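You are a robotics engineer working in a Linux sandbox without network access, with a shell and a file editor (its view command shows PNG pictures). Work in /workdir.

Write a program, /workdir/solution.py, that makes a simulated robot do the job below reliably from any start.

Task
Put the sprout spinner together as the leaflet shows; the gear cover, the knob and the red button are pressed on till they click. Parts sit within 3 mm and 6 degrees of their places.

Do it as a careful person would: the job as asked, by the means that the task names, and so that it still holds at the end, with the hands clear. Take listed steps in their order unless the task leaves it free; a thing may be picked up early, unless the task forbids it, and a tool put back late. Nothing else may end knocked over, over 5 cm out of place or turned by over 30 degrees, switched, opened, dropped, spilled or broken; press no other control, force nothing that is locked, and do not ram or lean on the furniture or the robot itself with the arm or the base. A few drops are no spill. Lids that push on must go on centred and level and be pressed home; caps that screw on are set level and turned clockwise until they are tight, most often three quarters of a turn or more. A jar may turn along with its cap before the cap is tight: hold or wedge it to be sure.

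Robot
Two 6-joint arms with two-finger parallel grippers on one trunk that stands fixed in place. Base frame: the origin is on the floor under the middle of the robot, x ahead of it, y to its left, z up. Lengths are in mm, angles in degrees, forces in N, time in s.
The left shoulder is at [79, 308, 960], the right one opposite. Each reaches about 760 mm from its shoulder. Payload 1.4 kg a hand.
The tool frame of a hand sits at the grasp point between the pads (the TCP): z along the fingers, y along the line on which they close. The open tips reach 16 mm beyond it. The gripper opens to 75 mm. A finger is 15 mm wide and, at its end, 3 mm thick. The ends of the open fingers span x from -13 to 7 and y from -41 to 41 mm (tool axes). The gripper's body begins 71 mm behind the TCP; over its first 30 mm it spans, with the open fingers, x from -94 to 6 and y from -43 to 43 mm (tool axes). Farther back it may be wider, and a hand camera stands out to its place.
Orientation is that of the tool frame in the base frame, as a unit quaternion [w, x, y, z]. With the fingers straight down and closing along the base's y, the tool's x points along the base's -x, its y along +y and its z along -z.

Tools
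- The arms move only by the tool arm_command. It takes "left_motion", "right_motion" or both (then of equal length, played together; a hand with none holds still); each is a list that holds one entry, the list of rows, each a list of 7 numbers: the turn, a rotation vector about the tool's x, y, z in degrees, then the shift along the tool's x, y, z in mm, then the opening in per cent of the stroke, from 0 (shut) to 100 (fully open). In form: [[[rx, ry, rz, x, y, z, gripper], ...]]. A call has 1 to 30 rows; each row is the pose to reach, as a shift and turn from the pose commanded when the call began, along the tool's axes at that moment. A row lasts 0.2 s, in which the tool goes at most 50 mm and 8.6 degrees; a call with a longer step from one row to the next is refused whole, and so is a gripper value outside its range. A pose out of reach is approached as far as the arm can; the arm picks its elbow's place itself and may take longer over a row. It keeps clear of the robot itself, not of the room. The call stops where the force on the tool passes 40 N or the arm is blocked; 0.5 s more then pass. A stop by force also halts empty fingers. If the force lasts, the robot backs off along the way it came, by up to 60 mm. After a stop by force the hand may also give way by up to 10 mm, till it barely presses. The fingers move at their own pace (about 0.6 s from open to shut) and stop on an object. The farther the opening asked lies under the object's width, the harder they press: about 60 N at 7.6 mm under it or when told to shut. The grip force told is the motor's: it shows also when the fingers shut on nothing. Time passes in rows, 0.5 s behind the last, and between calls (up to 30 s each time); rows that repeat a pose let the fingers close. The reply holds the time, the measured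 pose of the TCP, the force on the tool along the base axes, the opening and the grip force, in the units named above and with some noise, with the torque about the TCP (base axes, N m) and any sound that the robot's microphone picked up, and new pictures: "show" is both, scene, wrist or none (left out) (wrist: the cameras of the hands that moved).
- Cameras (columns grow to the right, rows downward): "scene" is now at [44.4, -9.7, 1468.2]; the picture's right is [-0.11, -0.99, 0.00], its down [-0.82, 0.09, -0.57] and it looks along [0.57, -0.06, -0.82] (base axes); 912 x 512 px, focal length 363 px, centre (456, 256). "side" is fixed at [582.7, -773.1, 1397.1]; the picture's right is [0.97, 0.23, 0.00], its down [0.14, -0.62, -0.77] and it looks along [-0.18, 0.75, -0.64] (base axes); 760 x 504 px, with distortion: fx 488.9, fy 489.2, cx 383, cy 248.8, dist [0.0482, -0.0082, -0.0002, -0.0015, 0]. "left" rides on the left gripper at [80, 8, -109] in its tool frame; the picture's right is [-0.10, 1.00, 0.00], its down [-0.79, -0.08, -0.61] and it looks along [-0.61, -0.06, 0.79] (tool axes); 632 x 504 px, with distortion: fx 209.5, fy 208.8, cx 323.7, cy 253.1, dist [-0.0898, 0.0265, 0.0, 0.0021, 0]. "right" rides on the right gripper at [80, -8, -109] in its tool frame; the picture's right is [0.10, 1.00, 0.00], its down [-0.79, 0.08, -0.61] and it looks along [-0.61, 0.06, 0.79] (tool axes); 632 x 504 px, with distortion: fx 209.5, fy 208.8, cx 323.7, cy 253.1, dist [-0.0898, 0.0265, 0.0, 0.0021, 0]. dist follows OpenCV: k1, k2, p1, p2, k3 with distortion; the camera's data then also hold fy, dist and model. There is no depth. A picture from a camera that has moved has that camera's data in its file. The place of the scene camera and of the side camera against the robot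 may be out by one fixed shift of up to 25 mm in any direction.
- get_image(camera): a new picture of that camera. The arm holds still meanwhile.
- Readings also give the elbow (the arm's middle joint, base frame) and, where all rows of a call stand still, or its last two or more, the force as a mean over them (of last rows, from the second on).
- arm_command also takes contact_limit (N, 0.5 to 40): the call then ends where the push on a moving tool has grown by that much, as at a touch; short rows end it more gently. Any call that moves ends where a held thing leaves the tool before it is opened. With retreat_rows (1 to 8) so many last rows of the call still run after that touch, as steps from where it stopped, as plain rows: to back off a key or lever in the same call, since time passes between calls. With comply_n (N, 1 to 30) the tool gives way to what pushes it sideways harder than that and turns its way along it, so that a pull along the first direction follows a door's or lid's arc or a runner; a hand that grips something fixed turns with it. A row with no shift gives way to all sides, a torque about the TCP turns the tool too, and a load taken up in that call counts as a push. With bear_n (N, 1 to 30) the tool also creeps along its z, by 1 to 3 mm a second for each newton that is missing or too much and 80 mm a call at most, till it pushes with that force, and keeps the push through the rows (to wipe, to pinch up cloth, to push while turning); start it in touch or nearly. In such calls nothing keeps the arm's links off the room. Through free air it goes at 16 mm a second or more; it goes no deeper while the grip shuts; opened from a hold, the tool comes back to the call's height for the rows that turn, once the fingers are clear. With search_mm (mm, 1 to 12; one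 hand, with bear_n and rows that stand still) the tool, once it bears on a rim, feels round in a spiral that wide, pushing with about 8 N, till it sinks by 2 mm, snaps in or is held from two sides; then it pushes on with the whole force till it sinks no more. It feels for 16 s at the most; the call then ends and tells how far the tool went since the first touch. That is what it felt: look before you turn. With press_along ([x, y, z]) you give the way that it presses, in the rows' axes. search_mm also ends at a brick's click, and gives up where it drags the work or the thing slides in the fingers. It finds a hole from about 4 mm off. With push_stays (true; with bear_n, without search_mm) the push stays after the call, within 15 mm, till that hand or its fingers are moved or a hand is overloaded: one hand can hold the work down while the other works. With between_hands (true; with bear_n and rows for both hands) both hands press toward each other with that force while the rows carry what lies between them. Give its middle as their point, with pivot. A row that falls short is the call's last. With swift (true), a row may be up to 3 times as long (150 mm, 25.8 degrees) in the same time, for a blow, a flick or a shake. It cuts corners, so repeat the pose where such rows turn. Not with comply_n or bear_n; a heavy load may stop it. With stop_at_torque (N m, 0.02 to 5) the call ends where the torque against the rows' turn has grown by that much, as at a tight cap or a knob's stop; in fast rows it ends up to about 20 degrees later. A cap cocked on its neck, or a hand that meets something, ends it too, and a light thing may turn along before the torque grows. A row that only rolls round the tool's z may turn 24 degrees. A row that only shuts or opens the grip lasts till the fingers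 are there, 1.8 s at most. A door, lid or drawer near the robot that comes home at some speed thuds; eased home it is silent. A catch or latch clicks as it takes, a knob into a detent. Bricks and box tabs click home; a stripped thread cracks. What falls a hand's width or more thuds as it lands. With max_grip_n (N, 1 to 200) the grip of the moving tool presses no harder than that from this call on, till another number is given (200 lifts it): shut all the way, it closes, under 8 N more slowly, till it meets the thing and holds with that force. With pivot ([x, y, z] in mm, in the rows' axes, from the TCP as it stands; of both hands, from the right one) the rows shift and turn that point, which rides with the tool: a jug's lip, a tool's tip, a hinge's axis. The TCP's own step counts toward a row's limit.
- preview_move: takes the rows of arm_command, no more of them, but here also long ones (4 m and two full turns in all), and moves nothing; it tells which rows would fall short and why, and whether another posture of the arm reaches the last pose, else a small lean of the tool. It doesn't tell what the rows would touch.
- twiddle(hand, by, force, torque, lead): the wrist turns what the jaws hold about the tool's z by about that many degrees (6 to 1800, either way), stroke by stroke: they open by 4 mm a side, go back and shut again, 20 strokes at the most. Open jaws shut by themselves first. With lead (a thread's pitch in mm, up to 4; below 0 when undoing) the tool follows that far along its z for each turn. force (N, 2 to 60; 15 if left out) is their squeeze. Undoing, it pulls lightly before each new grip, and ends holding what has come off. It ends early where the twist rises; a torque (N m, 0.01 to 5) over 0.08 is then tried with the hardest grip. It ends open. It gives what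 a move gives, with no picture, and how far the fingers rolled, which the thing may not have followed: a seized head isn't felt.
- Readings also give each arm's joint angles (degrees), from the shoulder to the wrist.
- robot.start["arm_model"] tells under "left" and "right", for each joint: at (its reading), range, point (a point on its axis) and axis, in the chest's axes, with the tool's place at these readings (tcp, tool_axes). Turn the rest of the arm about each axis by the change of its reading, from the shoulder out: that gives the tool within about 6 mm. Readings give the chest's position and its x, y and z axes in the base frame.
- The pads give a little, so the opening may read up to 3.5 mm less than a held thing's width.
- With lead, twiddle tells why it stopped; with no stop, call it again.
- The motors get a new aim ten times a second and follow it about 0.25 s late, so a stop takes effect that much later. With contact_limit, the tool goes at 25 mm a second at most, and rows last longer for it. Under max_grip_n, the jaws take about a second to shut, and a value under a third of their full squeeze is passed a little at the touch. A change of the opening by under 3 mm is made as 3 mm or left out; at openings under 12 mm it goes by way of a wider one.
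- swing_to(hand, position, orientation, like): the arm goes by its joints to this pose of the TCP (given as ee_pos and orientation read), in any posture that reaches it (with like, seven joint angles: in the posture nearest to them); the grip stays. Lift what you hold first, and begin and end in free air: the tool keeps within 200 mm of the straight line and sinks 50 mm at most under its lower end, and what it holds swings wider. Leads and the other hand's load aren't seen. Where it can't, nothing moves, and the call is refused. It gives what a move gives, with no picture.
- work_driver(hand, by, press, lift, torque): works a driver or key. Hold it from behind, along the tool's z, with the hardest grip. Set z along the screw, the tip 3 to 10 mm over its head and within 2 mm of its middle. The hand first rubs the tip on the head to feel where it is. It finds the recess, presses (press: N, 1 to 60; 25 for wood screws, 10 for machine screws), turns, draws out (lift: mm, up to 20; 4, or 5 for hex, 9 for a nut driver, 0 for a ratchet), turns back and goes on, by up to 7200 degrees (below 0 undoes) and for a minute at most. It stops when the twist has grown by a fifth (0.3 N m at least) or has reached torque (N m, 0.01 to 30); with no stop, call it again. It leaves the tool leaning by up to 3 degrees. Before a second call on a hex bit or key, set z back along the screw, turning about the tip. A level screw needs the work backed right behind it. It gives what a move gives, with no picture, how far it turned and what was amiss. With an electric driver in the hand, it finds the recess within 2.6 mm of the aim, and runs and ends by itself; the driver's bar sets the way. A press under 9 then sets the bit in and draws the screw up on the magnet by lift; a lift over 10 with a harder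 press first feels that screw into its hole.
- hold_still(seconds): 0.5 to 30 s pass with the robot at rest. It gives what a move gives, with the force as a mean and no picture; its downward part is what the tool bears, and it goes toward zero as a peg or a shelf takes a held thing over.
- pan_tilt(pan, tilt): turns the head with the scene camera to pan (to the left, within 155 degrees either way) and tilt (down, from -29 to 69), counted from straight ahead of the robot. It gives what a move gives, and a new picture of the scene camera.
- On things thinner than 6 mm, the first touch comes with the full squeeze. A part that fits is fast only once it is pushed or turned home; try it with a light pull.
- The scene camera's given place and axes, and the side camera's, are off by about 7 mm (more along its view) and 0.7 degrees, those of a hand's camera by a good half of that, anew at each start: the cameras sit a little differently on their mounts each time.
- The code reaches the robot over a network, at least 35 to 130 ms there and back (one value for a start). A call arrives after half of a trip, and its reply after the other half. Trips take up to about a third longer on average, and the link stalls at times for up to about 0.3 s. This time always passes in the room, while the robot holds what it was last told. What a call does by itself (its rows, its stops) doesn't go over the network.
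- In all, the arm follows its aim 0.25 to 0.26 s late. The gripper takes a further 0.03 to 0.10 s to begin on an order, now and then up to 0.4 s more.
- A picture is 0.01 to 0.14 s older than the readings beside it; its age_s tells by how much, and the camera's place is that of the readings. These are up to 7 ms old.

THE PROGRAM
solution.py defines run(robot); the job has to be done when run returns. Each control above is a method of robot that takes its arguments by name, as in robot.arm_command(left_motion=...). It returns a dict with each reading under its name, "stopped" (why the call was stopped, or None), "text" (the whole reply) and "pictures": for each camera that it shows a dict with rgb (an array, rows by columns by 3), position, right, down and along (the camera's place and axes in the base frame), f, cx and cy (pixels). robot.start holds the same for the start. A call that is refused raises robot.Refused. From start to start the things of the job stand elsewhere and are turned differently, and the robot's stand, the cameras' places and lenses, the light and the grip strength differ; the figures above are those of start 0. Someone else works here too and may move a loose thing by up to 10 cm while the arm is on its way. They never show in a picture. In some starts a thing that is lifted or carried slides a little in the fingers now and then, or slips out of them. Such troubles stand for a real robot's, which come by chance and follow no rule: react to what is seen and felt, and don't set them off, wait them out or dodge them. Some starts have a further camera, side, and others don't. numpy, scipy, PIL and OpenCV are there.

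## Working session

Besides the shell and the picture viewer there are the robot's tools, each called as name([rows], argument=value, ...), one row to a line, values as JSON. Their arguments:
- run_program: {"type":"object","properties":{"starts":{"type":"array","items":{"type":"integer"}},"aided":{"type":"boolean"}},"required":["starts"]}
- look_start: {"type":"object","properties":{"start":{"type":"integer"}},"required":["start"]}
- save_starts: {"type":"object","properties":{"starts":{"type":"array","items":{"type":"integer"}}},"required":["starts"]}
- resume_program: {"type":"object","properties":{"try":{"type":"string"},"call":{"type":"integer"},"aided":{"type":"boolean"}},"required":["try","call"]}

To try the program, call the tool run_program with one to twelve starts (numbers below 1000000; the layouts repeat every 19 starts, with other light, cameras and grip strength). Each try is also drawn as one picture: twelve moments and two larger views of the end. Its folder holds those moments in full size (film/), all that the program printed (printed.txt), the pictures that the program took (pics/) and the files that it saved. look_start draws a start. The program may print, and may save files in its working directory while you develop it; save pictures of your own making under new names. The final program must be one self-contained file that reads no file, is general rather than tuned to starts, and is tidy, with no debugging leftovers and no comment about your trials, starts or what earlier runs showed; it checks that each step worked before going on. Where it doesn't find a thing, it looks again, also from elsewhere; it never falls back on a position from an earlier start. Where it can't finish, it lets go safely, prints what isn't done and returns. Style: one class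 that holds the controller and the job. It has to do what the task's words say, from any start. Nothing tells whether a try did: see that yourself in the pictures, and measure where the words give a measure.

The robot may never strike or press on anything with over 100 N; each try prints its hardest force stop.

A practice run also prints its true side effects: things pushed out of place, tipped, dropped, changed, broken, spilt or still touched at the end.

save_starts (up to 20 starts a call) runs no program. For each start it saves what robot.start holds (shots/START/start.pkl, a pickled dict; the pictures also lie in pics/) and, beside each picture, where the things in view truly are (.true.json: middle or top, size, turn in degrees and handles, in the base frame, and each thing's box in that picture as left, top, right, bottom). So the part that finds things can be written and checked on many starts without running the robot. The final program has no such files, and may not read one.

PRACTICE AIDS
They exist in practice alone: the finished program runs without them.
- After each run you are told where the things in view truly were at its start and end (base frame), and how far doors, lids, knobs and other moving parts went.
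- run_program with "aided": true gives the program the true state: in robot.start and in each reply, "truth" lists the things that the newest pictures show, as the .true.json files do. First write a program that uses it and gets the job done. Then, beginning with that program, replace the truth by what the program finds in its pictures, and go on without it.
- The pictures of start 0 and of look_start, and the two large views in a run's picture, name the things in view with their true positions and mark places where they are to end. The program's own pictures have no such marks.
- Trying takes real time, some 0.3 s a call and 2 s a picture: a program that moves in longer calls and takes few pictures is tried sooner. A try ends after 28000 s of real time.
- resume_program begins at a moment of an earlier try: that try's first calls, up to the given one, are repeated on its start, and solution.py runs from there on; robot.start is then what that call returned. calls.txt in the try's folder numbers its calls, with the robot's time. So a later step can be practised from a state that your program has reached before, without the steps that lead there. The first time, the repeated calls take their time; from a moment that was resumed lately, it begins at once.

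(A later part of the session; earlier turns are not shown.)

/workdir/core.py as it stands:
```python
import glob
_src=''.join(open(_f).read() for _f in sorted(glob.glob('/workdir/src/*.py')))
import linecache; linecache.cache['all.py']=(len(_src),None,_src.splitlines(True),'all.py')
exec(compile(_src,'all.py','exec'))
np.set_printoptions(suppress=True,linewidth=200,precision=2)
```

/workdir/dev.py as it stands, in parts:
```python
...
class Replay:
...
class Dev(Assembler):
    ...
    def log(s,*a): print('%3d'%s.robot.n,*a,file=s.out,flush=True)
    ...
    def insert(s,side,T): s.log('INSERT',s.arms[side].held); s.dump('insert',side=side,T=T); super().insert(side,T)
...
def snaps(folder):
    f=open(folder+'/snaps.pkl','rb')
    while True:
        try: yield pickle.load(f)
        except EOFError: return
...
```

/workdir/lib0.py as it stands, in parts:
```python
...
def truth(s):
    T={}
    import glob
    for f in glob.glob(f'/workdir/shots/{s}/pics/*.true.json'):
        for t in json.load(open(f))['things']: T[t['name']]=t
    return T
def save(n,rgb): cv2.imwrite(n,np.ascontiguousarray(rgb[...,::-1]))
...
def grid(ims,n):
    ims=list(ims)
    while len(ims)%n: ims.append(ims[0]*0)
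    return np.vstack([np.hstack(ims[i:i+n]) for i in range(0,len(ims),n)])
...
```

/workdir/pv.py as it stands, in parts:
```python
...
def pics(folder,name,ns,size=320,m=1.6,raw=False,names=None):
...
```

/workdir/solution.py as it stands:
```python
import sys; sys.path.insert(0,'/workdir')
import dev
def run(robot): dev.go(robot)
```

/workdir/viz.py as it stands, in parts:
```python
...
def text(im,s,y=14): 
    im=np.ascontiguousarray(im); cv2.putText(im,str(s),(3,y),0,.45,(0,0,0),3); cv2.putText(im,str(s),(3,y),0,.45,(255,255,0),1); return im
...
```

run_program(starts=[1,4,5,7,10,14])

```text
start 1: the program crashed; ended at 0 s after 0 calls; force stops 0; side effects: none; picture: runs/013_start1/film.png
truly, at the start (base frame, mm): spinner bowl middle [574.0, -30.0, 799.0], turned -90.0 degrees; spinner basket middle [583.0, 173.0, 783.0], turned 1.0 degrees; drive plate middle [429.0, 355.0, 765.0], turned -107.0 degrees; spinner lid middle [579.0, -265.0, 763.0], turned -90.0 degrees; small gear middle [442.0, -35.0, 766.0], turned -40.0 degrees; large gear middle [400.0, -333.0, 771.0], turned -61.0 degrees; spinner crank middle [534.0, -413.0, 767.0], turned -67.0 degrees; gear cover middle [426.0, 113.0, 763.0], turned 47.0 degrees; crank knob middle [474.0, -407.0, 769.0], turned 152.0 degrees; brake button middle [532.0, 266.0, 763.0], turned 12.0 degrees; door lever middle [239.0, 622.0, 1021.0], turned to -0.0 degrees (shut 0.0, open 40.0); door middle [-50.0, 622.0, 999.0], turned to 0.0 degrees (shut 0.0, open 100.0); checked napkin middle [570.0, -542.0, 761.0], its own corners [[577.0, -497.0, 741.0], [467.0, -520.0, 742.0], [595.0, -550.0, 780.0], [659.0, -596.0, 741.0]], 27% lying open
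truly, at the end (base frame, mm): spinner bowl middle [574.0, -30.0, 799.0], turned -90.0 degrees; spinner basket middle [583.0, 173.0, 783.0], turned 1.0 degrees; drive plate middle [429.0, 355.0, 765.0], turned -107.0 degrees; spinner lid middle [579.0, -265.0, 763.0], turned -90.0 degrees; small gear middle [442.0, -35.0, 766.0], turned -40.0 degrees; large gear middle [400.0, -333.0, 771.0], turned -61.0 degrees; spinner crank middle [534.0, -413.0, 767.0], turned -67.0 degrees; gear cover middle [426.0, 113.0, 763.0], turned 47.0 degrees; crank knob middle [474.0, -407.0, 769.0], turned 152.0 degrees; brake button middle [532.0, 266.0, 763.0], turned 12.0 degrees; door lever middle [239.0, 622.0, 1021.0], turned to -0.0 degrees (shut 0.0, open 40.0); door middle [-50.0, 622.0, 999.0], turned to 0.0 degrees (shut 0.0, open 100.0); checked napkin middle [570.0, -542.0, 761.0], its own corners [[577.0, -497.0, 741.0], [467.0, -520.0, 742.0], [595.0, -550.0, 780.0], [659.0, -596.0, 741.0]], 27% lying open
truly, parts that move: door lever turns from 0 (shut) to 40 (open) degrees: -0 at the start, -0 to -0 on the way, -0 at the end; door turns from 0 (shut) to 100 (open) degrees: 0 at the start, 0 to 0 on the way, 0 at the end
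Traceback (most recent call last):
  File "solution.py", line 3, in run
    def run(robot): dev.go(robot)
                    ~~~~~~^^^^^^^
  File "/workdir/dev.py", line 110, in go
    A=Dev(robot)
  File "/workdir/dev.py", line 40, in __init__
    s.out=open(out,'w'); s.robot=robot=Tap(robot,s.log) if tap else robot; s.t0=time.process_time(); s.depth=0; s.snaps=open('snaps.pkl','wb') if tap else None
                                       ~~~^^^^^^^^^^^^^
  File "/workdir/dev.py", line 9, in __init__
    def __init__(s,r,log): s.r=r; s.start=getattr(r,'first',r.start); s.n=getattr(r,'n0',0); s.f=open('calls.pkl','wb'); s.Refused=r.Refused; s.log=log; s.keep('start',{'n0':s.n},s.start)
                                                                                                                                                         ~~~~~~^^^^^^^^^^^^^^^^^^^^^^^^^^^^
  File "/workdir/dev.py", line 11, in keep
    o=dict(o); o['pictures']={c:{**p,'rgb':cv2.imencode('.png',p['rgb'],[cv2.IMWRITE_PNG_COMPRESSION,1])[1]} for c,p in (o.get('pictures') or {}).items()}
TypeError: 'function' object is not iterable

start 4: the program crashed; ended at 0 s after 0 calls; force stops 0; side effects: none; picture: runs/013_start4/film.png
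truly, at the start (base frame, mm): spinner bowl middle [598.0, -35.0, 799.0], turned -24.0 degrees; spinner basket middle [651.0, 200.0, 783.0], turned -82.0 degrees; drive plate middle [562.0, 367.0, 765.0], turned 3.0 degrees; spinner lid middle [629.0, -265.0, 763.0], turned -90.0 degrees; small gear middle [449.0, 38.0, 766.0], turned 133.0 degrees; large gear middle [454.0, -276.0, 771.0], turned -62.0 degrees; spinner crank middle [444.0, -429.0, 767.0], turned 175.0 degrees; gear cover middle [497.0, 137.0, 763.0], turned -164.0 degrees; crank knob middle [555.0, -396.0, 769.0], turned 20.0 degrees; brake button middle [498.0, 261.0, 763.0], turned 8.0 degrees; door lever middle [289.0, 622.0, 1021.0], turned to -0.0 degrees (shut 0.0, open 40.0); door middle [0.0, 622.0, 999.0], turned to 0.0 degrees (shut 0.0, open 100.0); spinner board middle [574.0, -30.0, 755.0], turned -90.0 degrees
truly, at the end (base frame, mm): spinner bowl middle [598.0, -35.0, 799.0], turned -24.0 degrees; spinner basket middle [651.0, 200.0, 783.0], turned -82.0 degrees; drive plate middle [562.0, 367.0, 765.0], turned 3.0 degrees; spinner lid middle [629.0, -265.0, 763.0], turned -90.0 degrees; small gear middle [449.0, 38.0, 766.0], turned 133.0 degrees; large gear middle [454.0, -276.0, 771.0], turned -62.0 degrees; spinner crank middle [444.0, -429.0, 767.0], turned 175.0 degrees; gear cover middle [497.0, 137.0, 763.0], turned -164.0 degrees; crank knob middle [555.0, -396.0, 769.0], turned 20.0 degrees; brake button middle [498.0, 261.0, 763.0], turned 8.0 degrees; door lever middle [289.0, 622.0, 1021.0], turned to -0.0 degrees (shut 0.0, open 40.0); door middle [0.0, 622.0, 999.0], turned to 0.0 degrees (shut 0.0, open 100.0); spinner board middle [574.0, -30.0, 755.0],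 turned -90.0 degrees
truly, parts that move: door lever turns from 0 (shut) to 40 (open) degrees: -0 at the start, -0 to -0 on the way, -0 at the end; door turns from 0 (shut) to 100 (open) degrees: 0 at the start, 0 to 0 on the way, 0 at the end
Traceback (most recent call last):
  File "solution.py", line 3, in run
    def run(robot): dev.go(robot)
                    ~~~~~~^^^^^^^
  File "/workdir/dev.py", line 110, in go
    A=Dev(robot)
  File "/workdir/dev.py", line 40, in __init__
    s.out=open(out,'w'); s.robot=robot=Tap(robot,s.log) if tap else robot; s.t0=time.process_time(); s.depth=0; s.snaps=open('snaps.pkl','wb') if tap else None
                                       ~~~^^^^^^^^^^^^^
  File "/workdir/dev.py", line 9, in __init__
    def __init__(s,r,log): s.r=r; s.start=getattr(r,'first',r.start); s.n=getattr(r,'n0',0); s.f=open('calls.pkl','wb'); s.Refused=r.Refused; s.log=log; s.keep('start',{'n0':s.n},s.start)
                                                                                                                                                         ~~~~~~^^^^^^^^^^^^^^^^^^^^^^^^^^^^
  File "/workdir/dev.py", line 11, in keep
    o=dict(o); o['pictures']={c:{**p,'rgb':cv2.imencode('.png',p['rgb'],[cv2.IMWRITE_PNG_COMPRESSION,1])[1]} for c,p in (o.get('pictures') or {}).items()}
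TypeError: 'function' object is not iterable

start 5: the program crashed; ended at 0 s after 0 calls; force stops 0; side effects: none; picture: runs/013_start5/film.png
truly, at the start (base frame, mm): spinner bowl middle [571.0, -46.0, 799.0], turned -90.0 degrees; spinner basket middle [590.0, 144.0, 783.0], turned -90.0 degrees; drive plate middle [524.0, 312.0, 765.0], turned -89.0 degrees; spinner lid middle [594.0, -311.0, 763.0], turned 90.0 degrees; small gear middle [514.0, -176.0, 766.0], turned 34.0 degrees; large gear middle [463.0, -265.0, 771.0], turned 47.0 degrees; spinner crank middle [403.0, -354.0, 767.0], turned -152.0 degrees; gear cover middle [399.0, -9.0, 763.0], turned -30.0 degrees; crank knob middle [470.0, -395.0, 769.0], turned 132.0 degrees; brake button middle [400.0, 262.0, 763.0], turned 45.0 degrees; spinner board middle [521.0, -46.0, 755.0], turned -90.0 degrees; checked napkin middle [570.0, -542.0, 761.0], its own corners [[577.0, -497.0, 741.0], [467.0, -520.0, 742.0], [595.0, -550.0, 780.0], [659.0, -596.0, 741.0]], 27% lying open
truly, at the end (base frame, mm): spinner bowl middle [571.0, -46.0, 799.0], turned -90.0 degrees; spinner basket middle [590.0, 144.0, 783.0], turned -90.0 degrees; drive plate middle [524.0, 312.0, 765.0], turned -89.0 degrees; spinner lid middle [594.0, -311.0, 763.0], turned 90.0 degrees; small gear middle [514.0, -176.0, 766.0], turned 34.0 degrees; large gear middle [463.0, -265.0, 771.0], turned 47.0 degrees; spinner crank middle [403.0, -354.0, 767.0], turned -152.0 degrees; gear cover middle [399.0, -9.0, 763.0], turned -30.0 degrees; crank knob middle [470.0, -395.0, 769.0], turned 132.0 degrees; brake button middle [400.0, 262.0, 763.0], turned 45.0 degrees; spinner board middle [521.0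, -46.0, 755.0], turned -90.0 degrees; checked napkin middle [570.0, -542.0, 761.0], its own corners [[577.0, -497.0, 741.0], [467.0, -520.0, 742.0], [595.0, -550.0, 780.0], [659.0, -596.0, 741.0]], 27% lying open
Traceback (most recent call last):
  File "solution.py", line 3, in run
    def run(robot): dev.go(robot)
                    ~~~~~~^^^^^^^
  File "/workdir/dev.py", line 110, in go
    A=Dev(robot)
  File "/workdir/dev.py", line 40, in __init__
    s.out=open(out,'w'); s.robot=robot=Tap(robot,s.log) if tap else robot; s.t0=time.process_time(); s.depth=0; s.snaps=open('snaps.pkl','wb') if tap else None
                                       ~~~^^^^^^^^^^^^^
  File "/workdir/dev.py", line 9, in __init__
    def __init__(s,r,log): s.r=r; s.start=getattr(r,'first',r.start); s.n=getattr(r,'n0',0); s.f=open('calls.pkl','wb'); s.Refused=r.Refused; s.log=log; s.keep('start',{'n0':s.n},s.start)
                                                                                                                                                         ~~~~~~^^^^^^^^^^^^^^^^^^^^^^^^^^^^
  File "/workdir/dev.py", line 11, in keep
    o=dict(o); o['pictures']={c:{**p,'rgb':cv2.imencode('.png',p['rgb'],[cv2.IMWRITE_PNG_COMPRESSION,1])[1]} for c,p in (o.get('pictures') or {}).items()}
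TypeError: 'function' object is not iterable

start 7: the program crashed; ended at 0 s after 0 calls; force stops 0; side effects: none; picture: runs/013_start7/film.png
truly, at the start (base frame, mm): spinner bowl middle [574.0, 20.0, 799.0], turned -90.0 degrees; spinner basket middle [570.0, 208.0, 783.0], turned -6.0 degrees; drive plate middle [478.0, 383.0, 765.0], turned 23.0 degrees; spinner lid middle [579.0, -215.0, 763.0], turned -90.0 degrees; small gear middle [376.0, -219.0, 766.0], turned 60.0 degrees; large gear middle [439.0, -180.0, 771.0], turned -90.0 degrees; spinner crank middle [464.0, -256.0, 767.0], turned 60.0 degrees; gear cover middle [414.0, 8.0, 763.0], turned 12.0 degrees; crank knob middle [479.0, -319.0, 769.0], turned 94.0 degrees; brake button middle [604.0, 385.0, 763.0], turned 179.0 degrees; door lever middle [239.0, 672.0, 1021.0], turned to -0.0 degrees (shut 0.0, open 40.0); door middle [-50.0, 672.0, 999.0], turned to 0.0 degrees (shut 0.0, open 100.0); checked napkin middle [570.0, -492.0, 761.0], its own corners [[577.0, -447.0, 741.0], [467.0, -470.0, 742.0], [595.0, -500.0, 780.0], [659.0, -546.0, 741.0]], 27% lying open
truly, at the end (base frame, mm): spinner bowl middle [574.0, 20.0, 799.0], turned -90.0 degrees; spinner basket middle [570.0, 208.0, 783.0], turned -6.0 degrees; drive plate middle [478.0, 383.0, 765.0], turned 23.0 degrees; spinner lid middle [579.0, -215.0, 763.0], turned -90.0 degrees; small gear middle [376.0, -219.0, 766.0], turned 60.0 degrees; large gear middle [439.0, -180.0, 771.0], turned -90.0 degrees; spinner crank middle [464.0, -256.0, 767.0], turned 60.0 degrees; gear cover middle [414.0, 8.0, 763.0], turned 12.0 degrees; crank knob middle [479.0, -319.0, 769.0], turned 94.0 degrees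; brake button middle [604.0, 385.0, 763.0], turned 179.0 degrees; door lever middle [239.0, 672.0, 1021.0], turned to -0.0 degrees (shut 0.0, open 40.0); door middle [-50.0, 672.0, 999.0], turned to 0.0 degrees (shut 0.0, open 100.0); checked napkin middle [570.0, -492.0, 761.0], its own corners [[577.0, -447.0, 741.0], [467.0, -470.0, 742.0], [595.0, -500.0, 780.0], [659.0, -546.0, 741.0]], 27% lying open
truly, parts that move: door lever turns from 0 (shut) to 40 (open) degrees: -0 at the start, -0 to -0 on the way, -0 at the end; door turns from 0 (shut) to 100 (open) degrees: 0 at the start, 0 to 0 on the way, 0 at the end
Traceback (most recent call last):
  File "solution.py", line 3, in run
    def run(robot): dev.go(robot)
                    ~~~~~~^^^^^^^
  File "/workdir/dev.py", line 110, in go
    A=Dev(robot)
  File "/workdir/dev.py", line 40, in __init__
    s.out=open(out,'w'); s.robot=robot=Tap(robot,s.log) if tap else robot; s.t0=time.process_time(); s.depth=0; s.snaps=open('snaps.pkl','wb') if tap else None
                                       ~~~^^^^^^^^^^^^^
  File "/workdir/dev.py", line 9, in __init__
    def __init__(s,r,log): s.r=r; s.start=getattr(r,'first',r.start); s.n=getattr(r,'n0',0); s.f=open('calls.pkl','wb'); s.Refused=r.Refused; s.log=log; s.keep('start',{'n0':s.n},s.start)
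                                                                                                                                                         ~~~~~~^^^^^^^^^^^^^^^^^^^^^^^^^^^^
  File "/workdir/dev.py", line 11, in keep
    o=dict(o); o['pictures']={c:{**p,'rgb':cv2.imencode('.png',p['rgb'],[cv2.IMWRITE_PNG_COMPRESSION,1])[1]} for c,p in (o.get('pictures') or {}).items()}
TypeError: 'function' object is not iterable

start 10: the program crashed; ended at 0 s after 0 calls; force stops 0; side effects: none; picture: runs/013_start10/film.png
truly, at the start (base frame, mm): spinner bowl middle [572.0, 27.0, 799.0], turned -80.0 degrees; spinner basket middle [644.0, 210.0, 783.0], turned -90.0 degrees; drive plate middle [475.0, 343.0, 765.0], turned 13.0 degrees; spinner lid middle [629.0, -215.0, 763.0], turned -90.0 degrees; small gear middle [447.0, -100.0, 766.0], turned -14.0 degrees; large gear middle [486.0, -250.0, 771.0], turned -60.0 degrees; spinner crank middle [556.0, -356.0, 767.0], turned -9.0 degrees; gear cover middle [470.0, 206.0, 763.0], turned 85.0 degrees; crank knob middle [464.0, -371.0, 769.0], turned -2.0 degrees; brake button middle [660.0, 387.0, 763.0], turned 44.0 degrees; door lever middle [289.0, 672.0, 1021.0], turned to -0.0 degrees (shut 0.0, open 40.0); door middle [0.0, 672.0, 999.0], turned to 0.0 degrees (shut 0.0, open 100.0); checked napkin middle [620.0, -492.0, 761.0], its own corners [[627.0, -447.0, 741.0], [517.0, -470.0, 742.0], [645.0, -500.0, 780.0], [709.0, -546.0, 741.0]], 27% lying open
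truly, at the end (base frame, mm): spinner bowl middle [572.0, 27.0, 799.0], turned -80.0 degrees; spinner basket middle [644.0, 210.0, 783.0], turned -90.0 degrees; drive plate middle [475.0, 343.0, 765.0], turned 13.0 degrees; spinner lid middle [629.0, -215.0, 763.0], turned -90.0 degrees; small gear middle [447.0, -100.0, 766.0], turned -14.0 degrees; large gear middle [486.0, -250.0, 771.0], turned -60.0 degrees; spinner crank middle [556.0, -356.0, 767.0], turned -9.0 degrees; gear cover middle [470.0, 206.0, 763.0], turned 85.0 degrees; crank knob middle [464.0, -371.0, 769.0], turned -2.0 degrees; brake button middle [660.0, 387.0, 763.0], turned 44.0 degrees; door lever middle [289.0, 672.0, 1021.0], turned to -0.0 degrees (shut 0.0, open 40.0); door middle [0.0, 672.0, 999.0], turned to 0.0 degrees (shut 0.0, open 100.0); checked napkin middle [620.0, -492.0, 761.0], its own corners [[627.0, -447.0, 741.0], [517.0, -470.0, 742.0], [645.0, -500.0, 780.0], [709.0, -546.0, 741.0]], 27% lying open
truly, parts that move: door lever turns from 0 (shut) to 40 (open) degrees: -0 at the start, -0 to -0 on the way, -0 at the end; door turns from 0 (shut) to 100 (open) degrees: 0 at the start, 0 to 0 on the way, 0 at the end
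Traceback (most recent call last):
  File "solution.py", line 3, in run
    def run(robot): dev.go(robot)
                    ~~~~~~^^^^^^^
  File "/workdir/dev.py", line 110, in go
    A=Dev(robot)
  File "/workdir/dev.py", line 40, in __init__
    s.out=open(out,'w'); s.robot=robot=Tap(robot,s.log) if tap else robot; s.t0=time.process_time(); s.depth=0; s.snaps=open('snaps.pkl','wb') if tap else None
                                       ~~~^^^^^^^^^^^^^
  File "/workdir/dev.py", line 9, in __init__
    def __init__(s,r,log): s.r=r; s.start=getattr(r,'first',r.start); s.n=getattr(r,'n0',0); s.f=open('calls.pkl','wb'); s.Refused=r.Refused; s.log=log; s.keep('start',{'n0':s.n},s.start)
                                                                                                                                                         ~~~~~~^^^^^^^^^^^^^^^^^^^^^^^^^^^^
  File "/workdir/dev.py", line 11, in keep
    o=dict(o); o['pictures']={c:{**p,'rgb':cv2.imencode('.png',p['rgb'],[cv2.IMWRITE_PNG_COMPRESSION,1])[1]} for c,p in (o.get('pictures') or {}).items()}
TypeError: 'function' object is not iterable

start 14: the program crashed; ended at 0 s after 0 calls; force stops 0; side effects: none; picture: runs/013_start14/film.png
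truly, at the start (base frame, mm): spinner bowl middle [521.0, 64.0, 799.0], turned -90.0 degrees; spinner basket middle [542.0, 254.0, 783.0], turned -90.0 degrees; drive plate middle [394.0, 424.0, 765.0], turned -7.0 degrees; spinner lid middle [525.0, -171.0, 763.0], turned -90.0 degrees; small gear middle [333.0, -186.0, 766.0], turned 136.0 degrees; large gear middle [512.0, -322.0, 771.0], turned 87.0 degrees; spinner crank middle [417.0, -214.0, 767.0], turned -96.0 degrees; gear cover middle [378.0, 221.0, 763.0], turned -50.0 degrees; crank knob middle [425.0, -291.0, 769.0], turned 3.0 degrees; brake button middle [557.0, 344.0, 763.0], turned -47.0 degrees; spinner board middle [471.0, 64.0, 755.0], turned -90.0 degrees; checked napkin middle [520.0, -442.0, 761.0], its own corners [[527.0, -397.0, 741.0], [417.0, -420.0, 742.0], [545.0, -450.0, 780.0], [609.0, -496.0, 741.0]], 27% lying open
truly, at the end (base frame, mm): spinner bowl middle [521.0, 64.0, 799.0], turned -90.0 degrees; spinner basket middle [542.0, 254.0, 783.0], turned -90.0 degrees; drive plate middle [394.0, 424.0, 765.0], turned -7.0 degrees; spinner lid middle [525.0, -171.0, 763.0], turned -90.0 degrees; small gear middle [333.0, -186.0, 766.0], turned 136.0 degrees; large gear middle [512.0, -322.0, 771.0], turned 87.0 degrees; spinner crank middle [417.0, -214.0, 767.0], turned -96.0 degrees; gear cover middle [378.0, 221.0, 763.0], turned -50.0 degrees; crank knob middle [425.0, -291.0, 769.0], turned 3.0 degrees; brake button middle [557.0, 344.0, 763.0], turned -47.0 degrees; spinner board middle [471.0, 64.0, 755.0], turned -90.0 degrees; checked napkin middle [520.0, -442.0, 761.0], its own corners [[527.0, -397.0, 741.0], [417.0, -420.0, 742.0], [545.0, -450.0, 780.0], [609.0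, -496.0, 741.0]], 27% lying open
Traceback (most recent call last):
  File "solution.py", line 3, in run
    def run(robot): dev.go(robot)
                    ~~~~~~^^^^^^^
  File "/workdir/dev.py", line 110, in go
    A=Dev(robot)
  File "/workdir/dev.py", line 40, in __init__
    s.out=open(out,'w'); s.robot=robot=Tap(robot,s.log) if tap else robot; s.t0=time.process_time(); s.depth=0; s.snaps=open('snaps.pkl','wb') if tap else None
                                       ~~~^^^^^^^^^^^^^
  File "/workdir/dev.py", line 9, in __init__
    def __init__(s,r,log): s.r=r; s.start=getattr(r,'first',r.start); s.n=getattr(r,'n0',0); s.f=open('calls.pkl','wb'); s.Refused=r.Refused; s.log=log; s.keep('start',{'n0':s.n},s.start)
                                                                                                                                                         ~~~~~~^^^^^^^^^^^^^^^^^^^^^^^^^^^^
  File "/workdir/dev.py", line 11, in keep
    o=dict(o); o['pictures']={c:{**p,'rgb':cv2.imencode('.png',p['rgb'],[cv2.IMWRITE_PNG_COMPRESSION,1])[1]} for c,p in (o.get('pictures') or {}).items()}
TypeError: 'function' object is not iterable
```

```bash
cd /workdir; sed -i "s/getattr(r,'first',r.start)/vars(r).get('first',r.start)/; s/getattr(r,'n0',0)/vars(r).get('n0',0)/" dev.py; cat > smoke.sh <<'EOF'
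mkdir -p /tmp/smoke; cd /tmp/smoke; python - <<'E2'
import sys,runpy; sys.path.insert(0,'/workdir'); import dev
try: runpy.run_path('/workdir/solution.py')['run'](dev.Replay('/workdir/runs/010_start2'))
except dev.End as e: print('ended',e)
E2
tail -3 log.txt | cut -c1-150
EOF
bash smoke.sh
```

```text
ended 66 get_image
 63    lower 5.0 behind -1.7 over -1.6 F [ 1.  -0.2  2.7] (-0.7 -0.4 0.7 y-44.9 t0.4)
 64    lower 5.0 behind 5.1 over 3.5 F [0.5 0.2 1.3] (-0.8 -0.3 0.8 y-44.9 t0.4)
 65    lower 5.0 behind 3.9 over 7.4 F [-0.1  1.1  0.7] (-0.7 -0.3 -0.3 y-44.8 t0.4)
```

run_program(starts=[1,4,5,7,10])

```text
start 1: the program ran to its end; ended at 660 s after 215 calls; force stops 0; side effects: none; picture: runs/014_start1/film.png
truly, at the start (base frame, mm): spinner bowl middle [574.0, -30.0, 799.0], turned -90.0 degrees; spinner basket middle [583.0, 173.0, 783.0], turned 1.0 degrees; drive plate middle [429.0, 355.0, 765.0], turned -107.0 degrees; spinner lid middle [579.0, -265.0, 763.0], turned -90.0 degrees; small gear middle [442.0, -35.0, 766.0], turned -40.0 degrees; large gear middle [400.0, -333.0, 771.0], turned -61.0 degrees; spinner crank middle [534.0, -413.0, 767.0], turned -67.0 degrees; gear cover middle [426.0, 113.0, 763.0], turned 47.0 degrees; crank knob middle [474.0, -407.0, 769.0], turned 152.0 degrees; brake button middle [532.0, 266.0, 763.0], turned 12.0 degrees; door lever middle [239.0, 622.0, 1021.0], turned to -0.0 degrees (shut 0.0, open 40.0); door middle [-50.0, 622.0, 999.0], turned to 0.0 degrees (shut 0.0, open 100.0); checked napkin middle [570.0, -542.0, 761.0], its own corners [[577.0, -497.0, 741.0], [467.0, -520.0, 742.0], [595.0, -550.0, 780.0], [659.0, -596.0, 741.0]], 27% lying open
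truly, at the end (base frame, mm): spinner bowl middle [443.0, -33.0, 799.0], turned -89.0 degrees; spinner basket middle [443.0, -33.0, 790.0], turned -63.0 degrees; drive plate middle [444.0, -35.0, 820.0], turned -87.0 degrees; spinner lid middle [444.0, -33.0, 839.0], turned -89.0 degrees; small gear middle [498.0, 34.0, 764.0], turned 40.0 degrees; large gear middle [400.0, -333.0, 771.0], turned -61.0 degrees; spinner crank middle [534.0, -414.0, 767.0], turned -68.0 degrees; gear cover middle [426.0, 113.0, 763.0], turned 47.0 degrees; crank knob middle [474.0, -407.0, 769.0], turned 152.0 degrees; brake button middle [532.0, 266.0, 763.0], turned 12.0 degrees; door lever middle [239.0, 622.0, 1021.0], turned to -0.0 degrees (shut 0.0, open 40.0); checked napkin middle [570.0, -542.0, 761.0], its own corners [[577.0, -497.0, 741.0], [467.0, -520.0, 742.0], [595.0, -550.0, 780.0], [659.0, -596.0, 741.0]], 27% lying open
truly, parts that move: door lever turns from 0 (shut) to 40 (open) degrees: -0 at the start, -0 to -0 on the way, -0 at the end; door turns from 0 (shut) to 100 (open) degrees: 0 at the start, 0 to 0 on the way, 0 at the end
29 the fingers did not close on the small gear
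45 the fingers did not close on the small gear
62 the small gear is not in the hand as it should be
207 the fingers did not close on the small gear
211 the small gear is not to be seen
212 the small gear is not to be seen
213 the small gear is not to be seen
214 the small gear is not to be seen
215 the small gear is not to be seen
215 not done: the small gear
placed 3 calls 215

start 4: the program ran to its end; ended at 458 s after 152 calls; force stops 0; side effects: none; picture: runs/014_start4/film.png
truly, at the start (base frame, mm): spinner bowl middle [598.0, -35.0, 799.0], turned -24.0 degrees; spinner basket middle [651.0, 200.0, 783.0], turned -82.0 degrees; drive plate middle [562.0, 367.0, 765.0], turned 3.0 degrees; spinner lid middle [629.0, -265.0, 763.0], turned -90.0 degrees; small gear middle [449.0, 38.0, 766.0], turned 133.0 degrees; large gear middle [454.0, -276.0, 771.0], turned -62.0 degrees; spinner crank middle [444.0, -429.0, 767.0], turned 175.0 degrees; gear cover middle [497.0, 137.0, 763.0], turned -164.0 degrees; crank knob middle [555.0, -396.0, 769.0], turned 20.0 degrees; brake button middle [498.0, 261.0, 763.0], turned 8.0 degrees; door lever middle [289.0, 622.0, 1021.0], turned to -0.0 degrees (shut 0.0, open 40.0); door middle [0.0, 622.0, 999.0], turned to 0.0 degrees (shut 0.0, open 100.0); spinner board middle [574.0, -30.0, 755.0], turned -90.0 degrees
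truly, at the end (base frame, mm): spinner bowl middle [494.0, 3.0, 799.0], turned 5.0 degrees; spinner basket middle [494.0, 3.0, 790.0], turned 161.0 degrees; drive plate middle [494.0, 2.0, 820.0], turned -94.0 degrees; spinner lid middle [494.0, 7.0, 845.0], turned 2.0 degrees; small gear middle [462.0, 199.0, 766.0], turned 121.0 degrees; large gear middle [454.0, -276.0, 771.0], turned -62.0 degrees; spinner crank middle [444.0, -429.0, 767.0], turned 175.0 degrees; gear cover middle [497.0, 137.0, 763.0], turned -164.0 degrees; crank knob middle [555.0, -396.0, 769.0], turned 20.0 degrees; brake button middle [498.0, 261.0, 763.0], turned 8.0 degrees; door lever middle [289.0, 622.0, 1021.0], turned to -0.0 degrees (shut 0.0, open 40.0); checked napkin middle [620.0, -542.0, 761.0], its own corners [[627.0, -497.0, 741.0], [517.0, -520.0, 742.0], [645.0, -550.0, 780.0], [709.0, -596.0, 741.0]], 27% lying open
truly, parts that move: door lever turns from 0 (shut) to 40 (open) degrees: -0 at the start, -0 to -0 on the way, -0 at the end; door turns from 0 (shut) to 100 (open) degrees: 0 at the start, 0 to 0 on the way, 0 at the end
62 the fingers did not close on the basket
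151 the lid does not sit right
151 not done: the lid
placed 2 calls 152

start 5: the program ran to its end; ended at 468 s after 164 calls; force stops 0; side effects: none; picture: runs/014_start5/film.png
truly, at the start (base frame, mm): spinner bowl middle [571.0, -46.0, 799.0], turned -90.0 degrees; spinner basket middle [590.0, 144.0, 783.0], turned -90.0 degrees; drive plate middle [524.0, 312.0, 765.0], turned -89.0 degrees; spinner lid middle [594.0, -311.0, 763.0], turned 90.0 degrees; small gear middle [514.0, -176.0, 766.0], turned 34.0 degrees; large gear middle [463.0, -265.0, 771.0], turned 47.0 degrees; spinner crank middle [403.0, -354.0, 767.0], turned -152.0 degrees; gear cover middle [399.0, -9.0, 763.0], turned -30.0 degrees; crank knob middle [470.0, -395.0, 769.0], turned 132.0 degrees; brake button middle [400.0, 262.0, 763.0], turned 45.0 degrees; spinner board middle [521.0, -46.0, 755.0], turned -90.0 degrees; checked napkin middle [570.0, -542.0, 761.0], its own corners [[577.0, -497.0, 741.0], [467.0, -520.0, 742.0], [595.0, -550.0, 780.0], [659.0, -596.0, 741.0]], 27% lying open
truly, at the end (base frame, mm): spinner bowl middle [437.0, -15.0, 799.0], turned -80.0 degrees; spinner basket middle [437.0, -15.0, 790.0], turned -170.0 degrees; drive plate middle [436.0, -16.0, 820.0], turned -80.0 degrees; spinner lid middle [436.0, -15.0, 839.0], turned -80.0 degrees; small gear middle [436.0, -16.0, 837.0], turned 85.0 degrees; large gear middle [463.0, -265.0, 771.0], turned 47.0 degrees; spinner crank middle [403.0, -354.0, 767.0], turned -152.0 degrees; gear cover middle [412.0, 158.0, 763.0], turned -104.0 degrees; crank knob middle [470.0, -395.0, 769.0], turned 132.0 degrees; brake button middle [400.0, 262.0, 763.0], turned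 45.0 degrees; door lever middle [239.0, 622.0, 1021.0], turned to -0.0 degrees (shut 0.0, open 40.0); checked napkin middle [570.0, -542.0, 761.0], its own corners [[577.0, -497.0, 741.0], [467.0, -520.0, 742.0], [595.0, -550.0, 780.0], [659.0, -596.0, 741.0]], 27% lying open
truly, parts that move: door lever turns from 0 (shut) to 40 (open) degrees: -0 at the start, -0 to -0 on the way, -0 at the end
163 the small gear does not sit right
163 not done: the small gear
placed 3 calls 164

start 7: the program ran to its end; ended at 471 s after 159 calls; force stops 0; side effects: none; picture: runs/014_start7/film.png
truly, at the start (base frame, mm): spinner bowl middle [574.0, 20.0, 799.0], turned -90.0 degrees; spinner basket middle [570.0, 208.0, 783.0], turned -6.0 degrees; drive plate middle [478.0, 383.0, 765.0], turned 23.0 degrees; spinner lid middle [579.0, -215.0, 763.0], turned -90.0 degrees; small gear middle [376.0, -219.0, 766.0], turned 60.0 degrees; large gear middle [439.0, -180.0, 771.0], turned -90.0 degrees; spinner crank middle [464.0, -256.0, 767.0], turned 60.0 degrees; gear cover middle [414.0, 8.0, 763.0], turned 12.0 degrees; crank knob middle [479.0, -319.0, 769.0], turned 94.0 degrees; brake button middle [604.0, 385.0, 763.0], turned 179.0 degrees; door lever middle [239.0, 672.0, 1021.0], turned to -0.0 degrees (shut 0.0, open 40.0); door middle [-50.0, 672.0, 999.0], turned to 0.0 degrees (shut 0.0, open 100.0); checked napkin middle [570.0, -492.0, 761.0], its own corners [[577.0, -447.0, 741.0], [467.0, -470.0, 742.0], [595.0, -500.0, 780.0], [659.0, -546.0, 741.0]], 27% lying open
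truly, at the end (base frame, mm): spinner bowl middle [444.0, -10.0, 799.0], turned -90.0 degrees; spinner basket middle [444.0, -10.0, 790.0], turned -174.0 degrees; drive plate middle [445.0, -10.0, 820.0], turned -91.0 degrees; spinner lid middle [445.0, -10.0, 839.0], turned -90.0 degrees; small gear middle [445.0, -10.0, 837.0], turned -106.0 degrees; large gear middle [439.0, -180.0, 771.0], turned -90.0 degrees; spinner crank middle [464.0, -256.0, 767.0], turned 60.0 degrees; gear cover middle [414.0, 166.0, 763.0], turned -90.0 degrees; crank knob middle [479.0, -319.0, 769.0], turned 94.0 degrees; brake button middle [604.0, 385.0, 763.0], turned 179.0 degrees; door lever middle [239.0, 672.0, 1021.0], turned to -0.0 degrees (shut 0.0, open 40.0); checked napkin middle [570.0, -492.0, 761.0], its own corners [[577.0, -447.0, 741.0], [467.0, -470.0, 742.0], [595.0, -500.0, 780.0], [659.0, -546.0, 741.0]], 27% lying open
truly, parts that move: door lever turns from 0 (shut) to 40 (open) degrees: -0 at the start, -0 to -0 on the way, -0 at the end; door turns from 0 (shut) to 100 (open) degrees: 0 at the start, 0 to 0 on the way, 0 at the end
158 the small gear does not sit right
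158 not done: the small gear
placed 3 calls 159

start 10: the program ran to its end; ended at 159 s after 47 calls; force stops 0; side effects: none; picture: runs/014_start10/film.png
truly, at the start (base frame, mm): spinner bowl middle [572.0, 27.0, 799.0], turned -80.0 degrees; spinner basket middle [644.0, 210.0, 783.0], turned -90.0 degrees; drive plate middle [475.0, 343.0, 765.0], turned 13.0 degrees; spinner lid middle [629.0, -215.0, 763.0], turned -90.0 degrees; small gear middle [447.0, -100.0, 766.0], turned -14.0 degrees; large gear middle [486.0, -250.0, 771.0], turned -60.0 degrees; spinner crank middle [556.0, -356.0, 767.0], turned -9.0 degrees; gear cover middle [470.0, 206.0, 763.0], turned 85.0 degrees; crank knob middle [464.0, -371.0, 769.0], turned -2.0 degrees; brake button middle [660.0, 387.0, 763.0], turned 44.0 degrees; door lever middle [289.0, 672.0, 1021.0], turned to -0.0 degrees (shut 0.0, open 40.0); door middle [0.0, 672.0, 999.0], turned to 0.0 degrees (shut 0.0, open 100.0); checked napkin middle [620.0, -492.0, 761.0], its own corners [[627.0, -447.0, 741.0], [517.0, -470.0, 742.0], [645.0, -500.0, 780.0], [709.0, -546.0, 741.0]], 27% lying open
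truly, at the end (base frame, mm): spinner bowl middle [494.0, 4.0, 799.0], turned -91.0 degrees; spinner basket middle [494.0, 4.0, 790.0], turned -33.0 degrees; drive plate middle [475.0, 343.0, 765.0], turned 13.0 degrees; spinner lid middle [629.0, -215.0, 763.0], turned -90.0 degrees; small gear middle [447.0, -100.0, 766.0], turned -14.0 degrees; large gear middle [486.0, -250.0, 771.0], turned -60.0 degrees; spinner crank middle [556.0, -356.0, 767.0], turned -9.0 degrees; gear cover middle [470.0, 206.0, 763.0], turned 85.0 degrees; crank knob middle [464.0, -371.0, 769.0], turned -2.0 degrees; brake button middle [660.0, 387.0, 763.0], turned 44.0 degrees; door lever middle [289.0, 672.0, 1021.0], turned to -0.0 degrees (shut 0.0, open 40.0); checked napkin middle [620.0, -492.0, 761.0], its own corners [[627.0, -447.0, 741.0], [517.0, -470.0, 742.0], [645.0, -500.0, 780.0], [709.0, -546.0, 741.0]], 27% lying open
truly, parts that move: door lever turns from 0 (shut) to 40 (open) degrees: -0 at the start, -0 to -0 on the way, -0 at the end; door turns from 0 (shut) to 100 (open) degrees: 0 at the start, 0 to 0 on the way, 0 at the end
44 the basket is not in the hand as it should be
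44 not done: the basket
placed 0 calls 47
```

```bash
cd /workdir; cat > lg.sh <<'EOF'
# lg.sh RUN START from to [pattern to drop]
awk -v a=$3 -v b=$4 '$1>=a && $1<=b' runs/$1_start$2/log.txt | grep -v -E "${5:-track|spin}" | sed 's/  */ /g; s/ lag .*//' | cut -c1-${W:-150}
EOF
bash lg.sh 014 5 131 163; echo; bash lg.sh 014 1 20 29 spin | tail -12; echo;  bash lg.sh 014 4 132 151; echo;  bash lg.sh 014 10 39 44 spin
```

```text
131 IDENT small gear True (497.5 -178.7 758.8 y-71.6 t0.1) trials ['0.69/0.55 t2', '0.69/0.55 t3', '0.20/0.25 t67', '0.17/0.31 t150', '0.64/0.51 t7', 
133 square small gear [ 36. 0. -72. -36.] [0.21 0.19 0.18 0.17] (497.6 -178.5 757.8 y-36.1 t0.1)
133 PLAN small gear right cost 0.2 pitch 10/10 yaw 72/-242 w 22.8 to (419.5 -18.6 823.7 y9.7 t0.1) 0.1s
133 TAKE small gear
136 settle 2 miss 0.94 dz 0.4
138 lower 16.3 behind -0.6 over -0.5 F [5.3 1.2 0. ] 
139 grip 0 w 21.4 f 57.6
139 load small gear [ 0.05 0.01 -1.92 0.1 0.03 0.94] w 21.4 
140 load small gear [-0.12 0.06 -2. 0.32 0.07 1.49] w 21.4 
140 INSERT small gear
141 load small gear [-0.31 0.09 -1.92 0.32 0.04 1.5 ] w 21.4 (4.2 -0.4 26.7 y89.7 t0.5) sd [0.5 0.3 0.5 0.8 0.9 0.8]
146 settle 5 miss 0.42 dz -0.8
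147 load small gear [-0.37 0.14 -1.92 0.29 0.16 1.5 ] w 21.4 (0.6 -1.0 17.5 y90.2 t0.0) sd [0.4 0.3 0.5 0.7 0.9 0.7]
153 settle 6 miss 0.30 dz 0.4
154 load small gear [-0.44 0.17 -1.89 0.22 0.18 1.51] w 21.4 (0.5 -0.2 18.9 y89.7 t0.1) sd [0.4 0.3 0.5 0.7 0.8 0.7]
155 lower 8.4 behind 1.3 over 1.3 F [-1.6 0. 0.3] (0.3 0.4 11.8 y89.9 t0.2)
156 lower 5.0 behind 1.1 over 2.4 F [0.6 0.3 0.7] (0.2 1.0 7.9 y89.9 t0.2)
157 lower 5.0 behind 1.1 over 3.5 F [1.6 1.6 2.3] (0.6 -0.4 4.0 y89.9 t0.2)
158 lower 5.0 behind 4.5 over 8.0 F [0.5 0.3 2.5] (0.6 -0.3 3.5 y90.1 t0.3)
161 grip 30.4 w 30.4 f 0.1
163 SEATED small gear False (1.0 0.9 3.8 y91.6 t2.3) bowl (419.0 -18.4 758.7 y-79.8 t0.1)
163 >>> the small gear does not sit right
163 >>> not done: the small gear

 20 PLAN small gear left cost 0.6 pitch 20/20 yaw -76/-36 w 22.8 to (501.8 85.0 758.9 y0.0 t0.0) 0.1s
 20 TAKE small gear
 22 track left board OK q0.66 c1.00 s2 d[ 0.7 2.6 0.2 -0.3 -0.1 0.3]
 22 track left gear cover NO -
 22 track left bowl OK q0.56 c1.00 s3 d[-0.4 -1.2 -1.1 -0.1 -0.1 -0.3]
 22 track left small gear OK q0.64 c0.94 s1 d[-0. -0. -0.5 -0.2 0.5 0.2] | q0.64 c0.93 s1 d[ 0. -0.1 -0.9 -0. 0.9 0.2]
 24 settle 2 miss 0.52 dz -0.8
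 25 track left small gear OK q0.60 c0.86 s1 d[ 0.2 0.5 -0.4 0.6 0.4 0.3]
 26 lower 15.0 behind 4.3 over 4.3 F [-0.3 0.9 0.5] 
 27 grip 0 w 0.0 f 43.8
 28 grip 14 w 14.1 f 0.0
 29 >>> the fingers did not close on the small gear

133 lower 15.5 behind 3.5 over 3.4 F [0.4 0.2 0.1] 
134 grip 0 w 1.1 f 50.0
134 load lid [-0.01 -0.52 3.11 0.5 -0.15 -0.14] w 1.1 
135 load lid [ 0.75 -1.04 4.36 1.59 -0.12 -0.65] w 1.1 
135 INSERT lid
136 load lid [ 0.88 -1.15 4.87 1.93 -0.09 -0.75] w 1.1 (-1.1 -5.6 19.5 y-0.2 t1.6) sd [0.4 0.4 0.5 0.2 0.2 0.3]
141 settle 5 miss 0.34 dz 0.3
142 load lid [ 0.95 -1.19 5.12 2.08 -0.05 -0.8 ] w 1.1 (-0.3 0.2 15.2 y-0.1 t0.3) sd [0.4 0.4 0.4 0.2 0.2 0.3]
143 lower 8.2 behind 2.3 over 2.3 F [0. 0.3 0.7] (1.0 0.8 9.6 y-0.0 t0.2)
144 lower 5.0 behind 2.9 over 5.2 F [0.5 0.7 0.7] (1.3 1.3 7.5 y-0.0 t0.3)
145 lower 3.8 behind 0.4 over 5.6 F [0.4 0.3 2. ] (1.6 1.5 4.6 y0.0 t0.6)
146 lower 3.4 behind 1.9 over 7.5 F [0.3 1.1 1.1] (1.8 1.4 3.2 y0.0 t0.6)
149 grip 14 w 14.0 f 0.0
151 SEATED lid False (-1.7 3.4 7.5 y0.8 t4.8) bowl (481.0 -3.7 761.8 y0.9 t0.1)
151 >>> the lid does not sit right
151 >>> not done: the lid

 39 track left basket OK q0.29 c0.96 s1 d[-0.1 0.3 -0.6 -0.5 0. 0.2] | q0.27 c0.97 s5 d[ 0.3 0.5 -1.4 0.6 0.3 0.3]
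 39 load basket [ 0.68 -0.55 -1.14 0.63 -0.93 -0.12] w 16.4 
 39 INSERT basket
 41 track left board OK q0.60 c1.00 s2 d[ 0.6 -0.9 -0.5 0. 0.2 0. ]
 41 track left gear cover OK q0.45 c0.97 s1 d[ 1.4 -0.7 1.7 -0.2 0. -0.1]
 41 track left lid OK q0.65 c1.00 s0 d[ 0.4 -0.1 -0.2 0. -0. -0.1]
 41 track left bowl OK q0.45 c1.00 s2 d[-0.1 -0.1 -0.7 -0.2 0. 0.1]
 41 track left basket OK q0.25 c0.87 s2 d[ 0.1 0.2 -0.6 -0.2 0.2 0.2] | q0.27 c0.88 s37 d[ 1.4 0.1 0.9 -0.3 0.4 0.7]
 41 load basket [ 0.72 -0.48 -1.26 0.51 -1.05 -0.07] w 16.4 (0.4 0.4 28.1 y150.0 t0.6) sd [0.3 0.4 0.4 0.3 0.3 2.5]
 43 settle 2 miss 0.31 dz -0.1
 44 track left board OK q0.56 c1.00 s1 d[ 0.2 -0.1 -0.3 -0.1 0.1 -0. ]
 44 track left gear cover OK q0.42 c0.98 s0 d[ 0.8 -0.2 0.9 -0.3 -0. -0.2]
 44 track left lid OK q0.59 c1.00 s2 d[-0.1 0.7 -0.5 -0.1 -0.2 0. ]
 44 track left bowl OK q0.39 c1.00 s4 d[ 0.1 -0.2 -0.7 -0.2 -0.1 0. ]
 44 track left basket NO q0.22 c0.52 s0 d[ 0. 0.1 -0.3 -0. 0. 0. ] | q0.18 c0.45 s57 d[-1.1 -0.8 -1.2 -1. 0.3 0.5]
 44 load basket [ 0.73 -0.49 -1.27 0.5 -1.04 -0.07] w 16.4 (-0.3 0.6 15.1 y149.9 t0.3) sd [0.3 0.4 0.3 0.3 0.2 2.5]
 44 >>> the basket is not in the hand as it should be
 44 >>> not done: the basket
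```

```bash
cd /workdir; grep -h -E "square" runs/014_start*/log.txt | cut -c1-120; cat > t23.py <<'EOF'
from pv import *
import glob
ims=[]
for f in sorted(glob.glob('runs/014_start*')):
    ns=[v[0] for sn in snaps(f) if sn['tag']=='square' and sn['name']==sys.argv[1] for v in sn['views']]
    ims+=[text(i,f[-2:],30) for i in pics(f,sys.argv[1],ns[:int(sys.argv[3])],300,float(sys.argv[2]),True)]
save('v/a.png',grid(ims[:12],4))
EOF
python t23.py "small gear" 1.2 4
```

```text
 20    square small gear [-72.  36.   0.  72.] [0.27 0.26 0.22 0.15] (433.7 -40.0 758.9 y-40.1 t0.0)
 37    square small gear [  0. -36.  72.  36.] [0.27 0.25 0.25 0.21] (430.8 -39.1 758.5 y-32.2 t0.0)
 53    square small gear [ 36. -36. -72.  72.] [0.17 0.16 0.14 0.11] (436.2 -40.4 760.5 y56.2 t55.3)
126    square plate [ -5   0 -10   5] [0.35 0.34 0.33 0.33] (423.8 351.4 757.6 y-19.7 t0.1)
151    square plate [ 0  5 -5 10] [0.36 0.35 0.34 0.33] (434.3 -38.6 813.9 y2.1 t0.3)
197    square small gear [ 36. -72.  72. -36.] [0.13 0.07 0.04 0.04] (493.5 82.6 763.0 y34.3 t69.7)
 20    square small gear [  0.  72. -72. -36.] [0.28 0.26 0.25 0.18] (437.0 32.0 760.0 y26.0 t0.2)
 98    square plate [ 5  0 10 -5] [0.25 0.25 0.24 0.23] (551.7 362.0 761.7 y8.5 t0.2)
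122    square plate [  0  -5 -10   5] [0.36 0.36 0.36 0.35] (480.0 -5.1 817.2 y-90.9 t0.3)
 76    square plate [  0  -5   5 -10] [0.37 0.36 0.36 0.34] (508.9 310.7 758.6 y1.5 t0.1)
103    square plate [  0  -5   5 -10] [0.36 0.36 0.35 0.33] (419.8 -17.6 813.9 y10.1 t0.3)
133    square small gear [ 36.   0. -72. -36.] [0.21 0.19 0.18 0.17] (497.6 -178.5 757.8 y-36.1 t0.1)
 72    square plate [  0  -5   5 -10] [0.36 0.35 0.34 0.33] (470.4 387.8 756.4 y23.9 t0.0)
 96    square plate [ 0 -5  5 10] [0.36 0.35 0.35 0.29] (438.0 -6.9 812.0 y-90.8 t0.1)
130    square small gear [  0. -72.  36.  72.] [0.11 0.09 0.09 0.09] (370.8 -214.5 755.1 y-7.8 t5.6)
```

View /workdir/v/a.png

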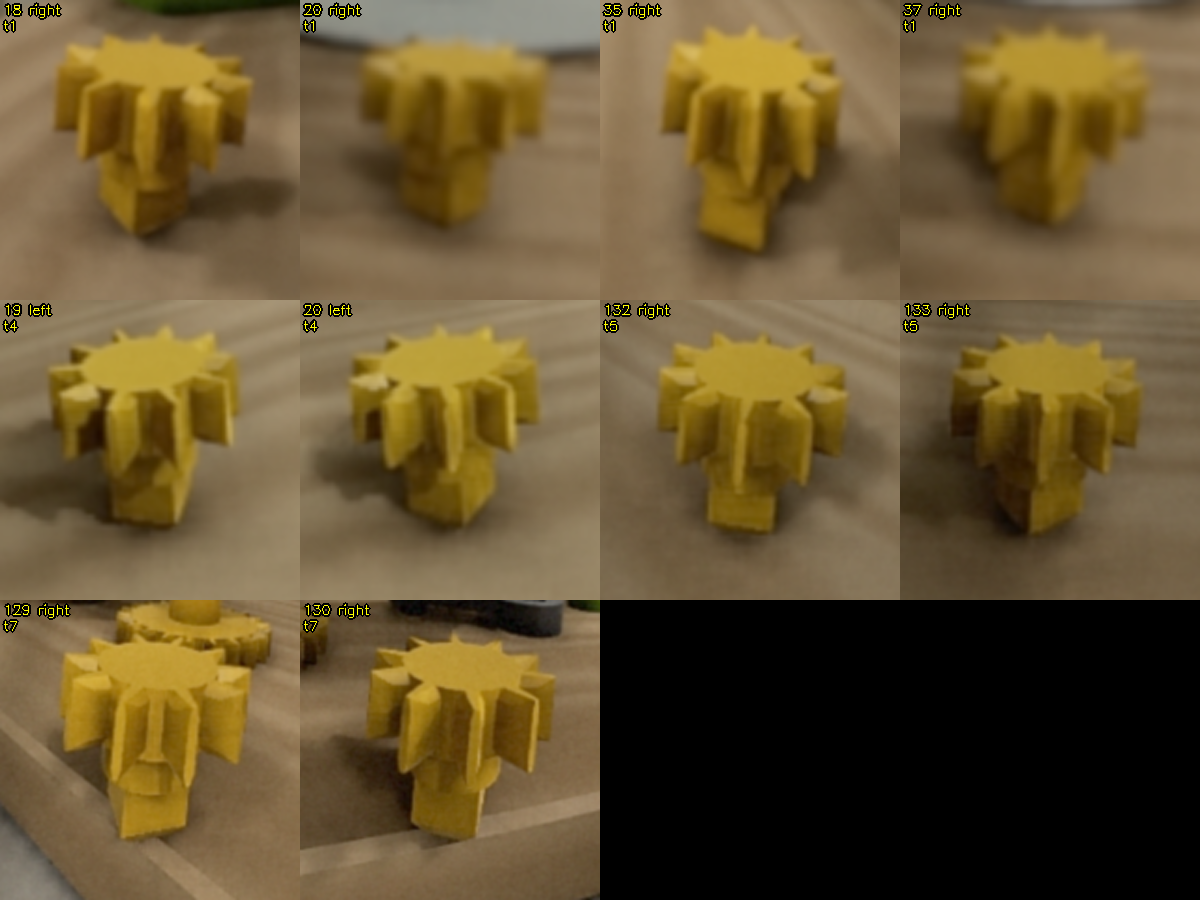

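```bash
cd /workdir
python - <<'EOF'
from lib0 import *
T=truth(2)
for k,t in T.items(): print(k,t.get('size'),t.get('yaw'),t['centre'])
EOF
cat > t24.py <<'EOF'
from pv import *
ims=pics('runs/014_start7','small gear',[129,130],600,1.05,True)
save('v/a.png',grid([np.clip((i.astype(float)-40)*1.5,0,255).astype(np.uint8) for i in ims],2))
EOF
python t24.py
```

```text
spinner bowl [194.0, 150.0, 87.0] -90.0 [524.0, -30.0, 799.0]
spinner basket [124.0, 126.0, 54.0] -90.0 [544.0, 160.0, 783.0]
drive plate [126.0, 126.0, 19.0] -128.0 [525.0, 348.0, 765.0]
spinner lid [192.0, 150.0, 15.0] -90.0 [529.0, -265.0, 763.0]
small gear [24.0, 23.0, 21.0] -57.0 [358.0, 123.0, 766.0]
large gear [47.0, 48.0, 30.0] -14.0 [403.0, -244.0, 771.0]
spinner crank [66.0, 24.0, 23.0] 171.0 [354.0, -347.0, 767.0]
gear cover [80.0, 58.0, 15.0] 9.0 [388.0, -27.0, 763.0]
crank knob [23.0, 23.0, 26.0] 13.0 [480.0, -407.0, 769.0]
brake button [20.0, 20.0, 15.0] -23.0 [390.0, 300.0, 763.0]
spinner board [800.0, 300.0, 31.0] -90.0 [474.0, -30.0, 755.0]
```

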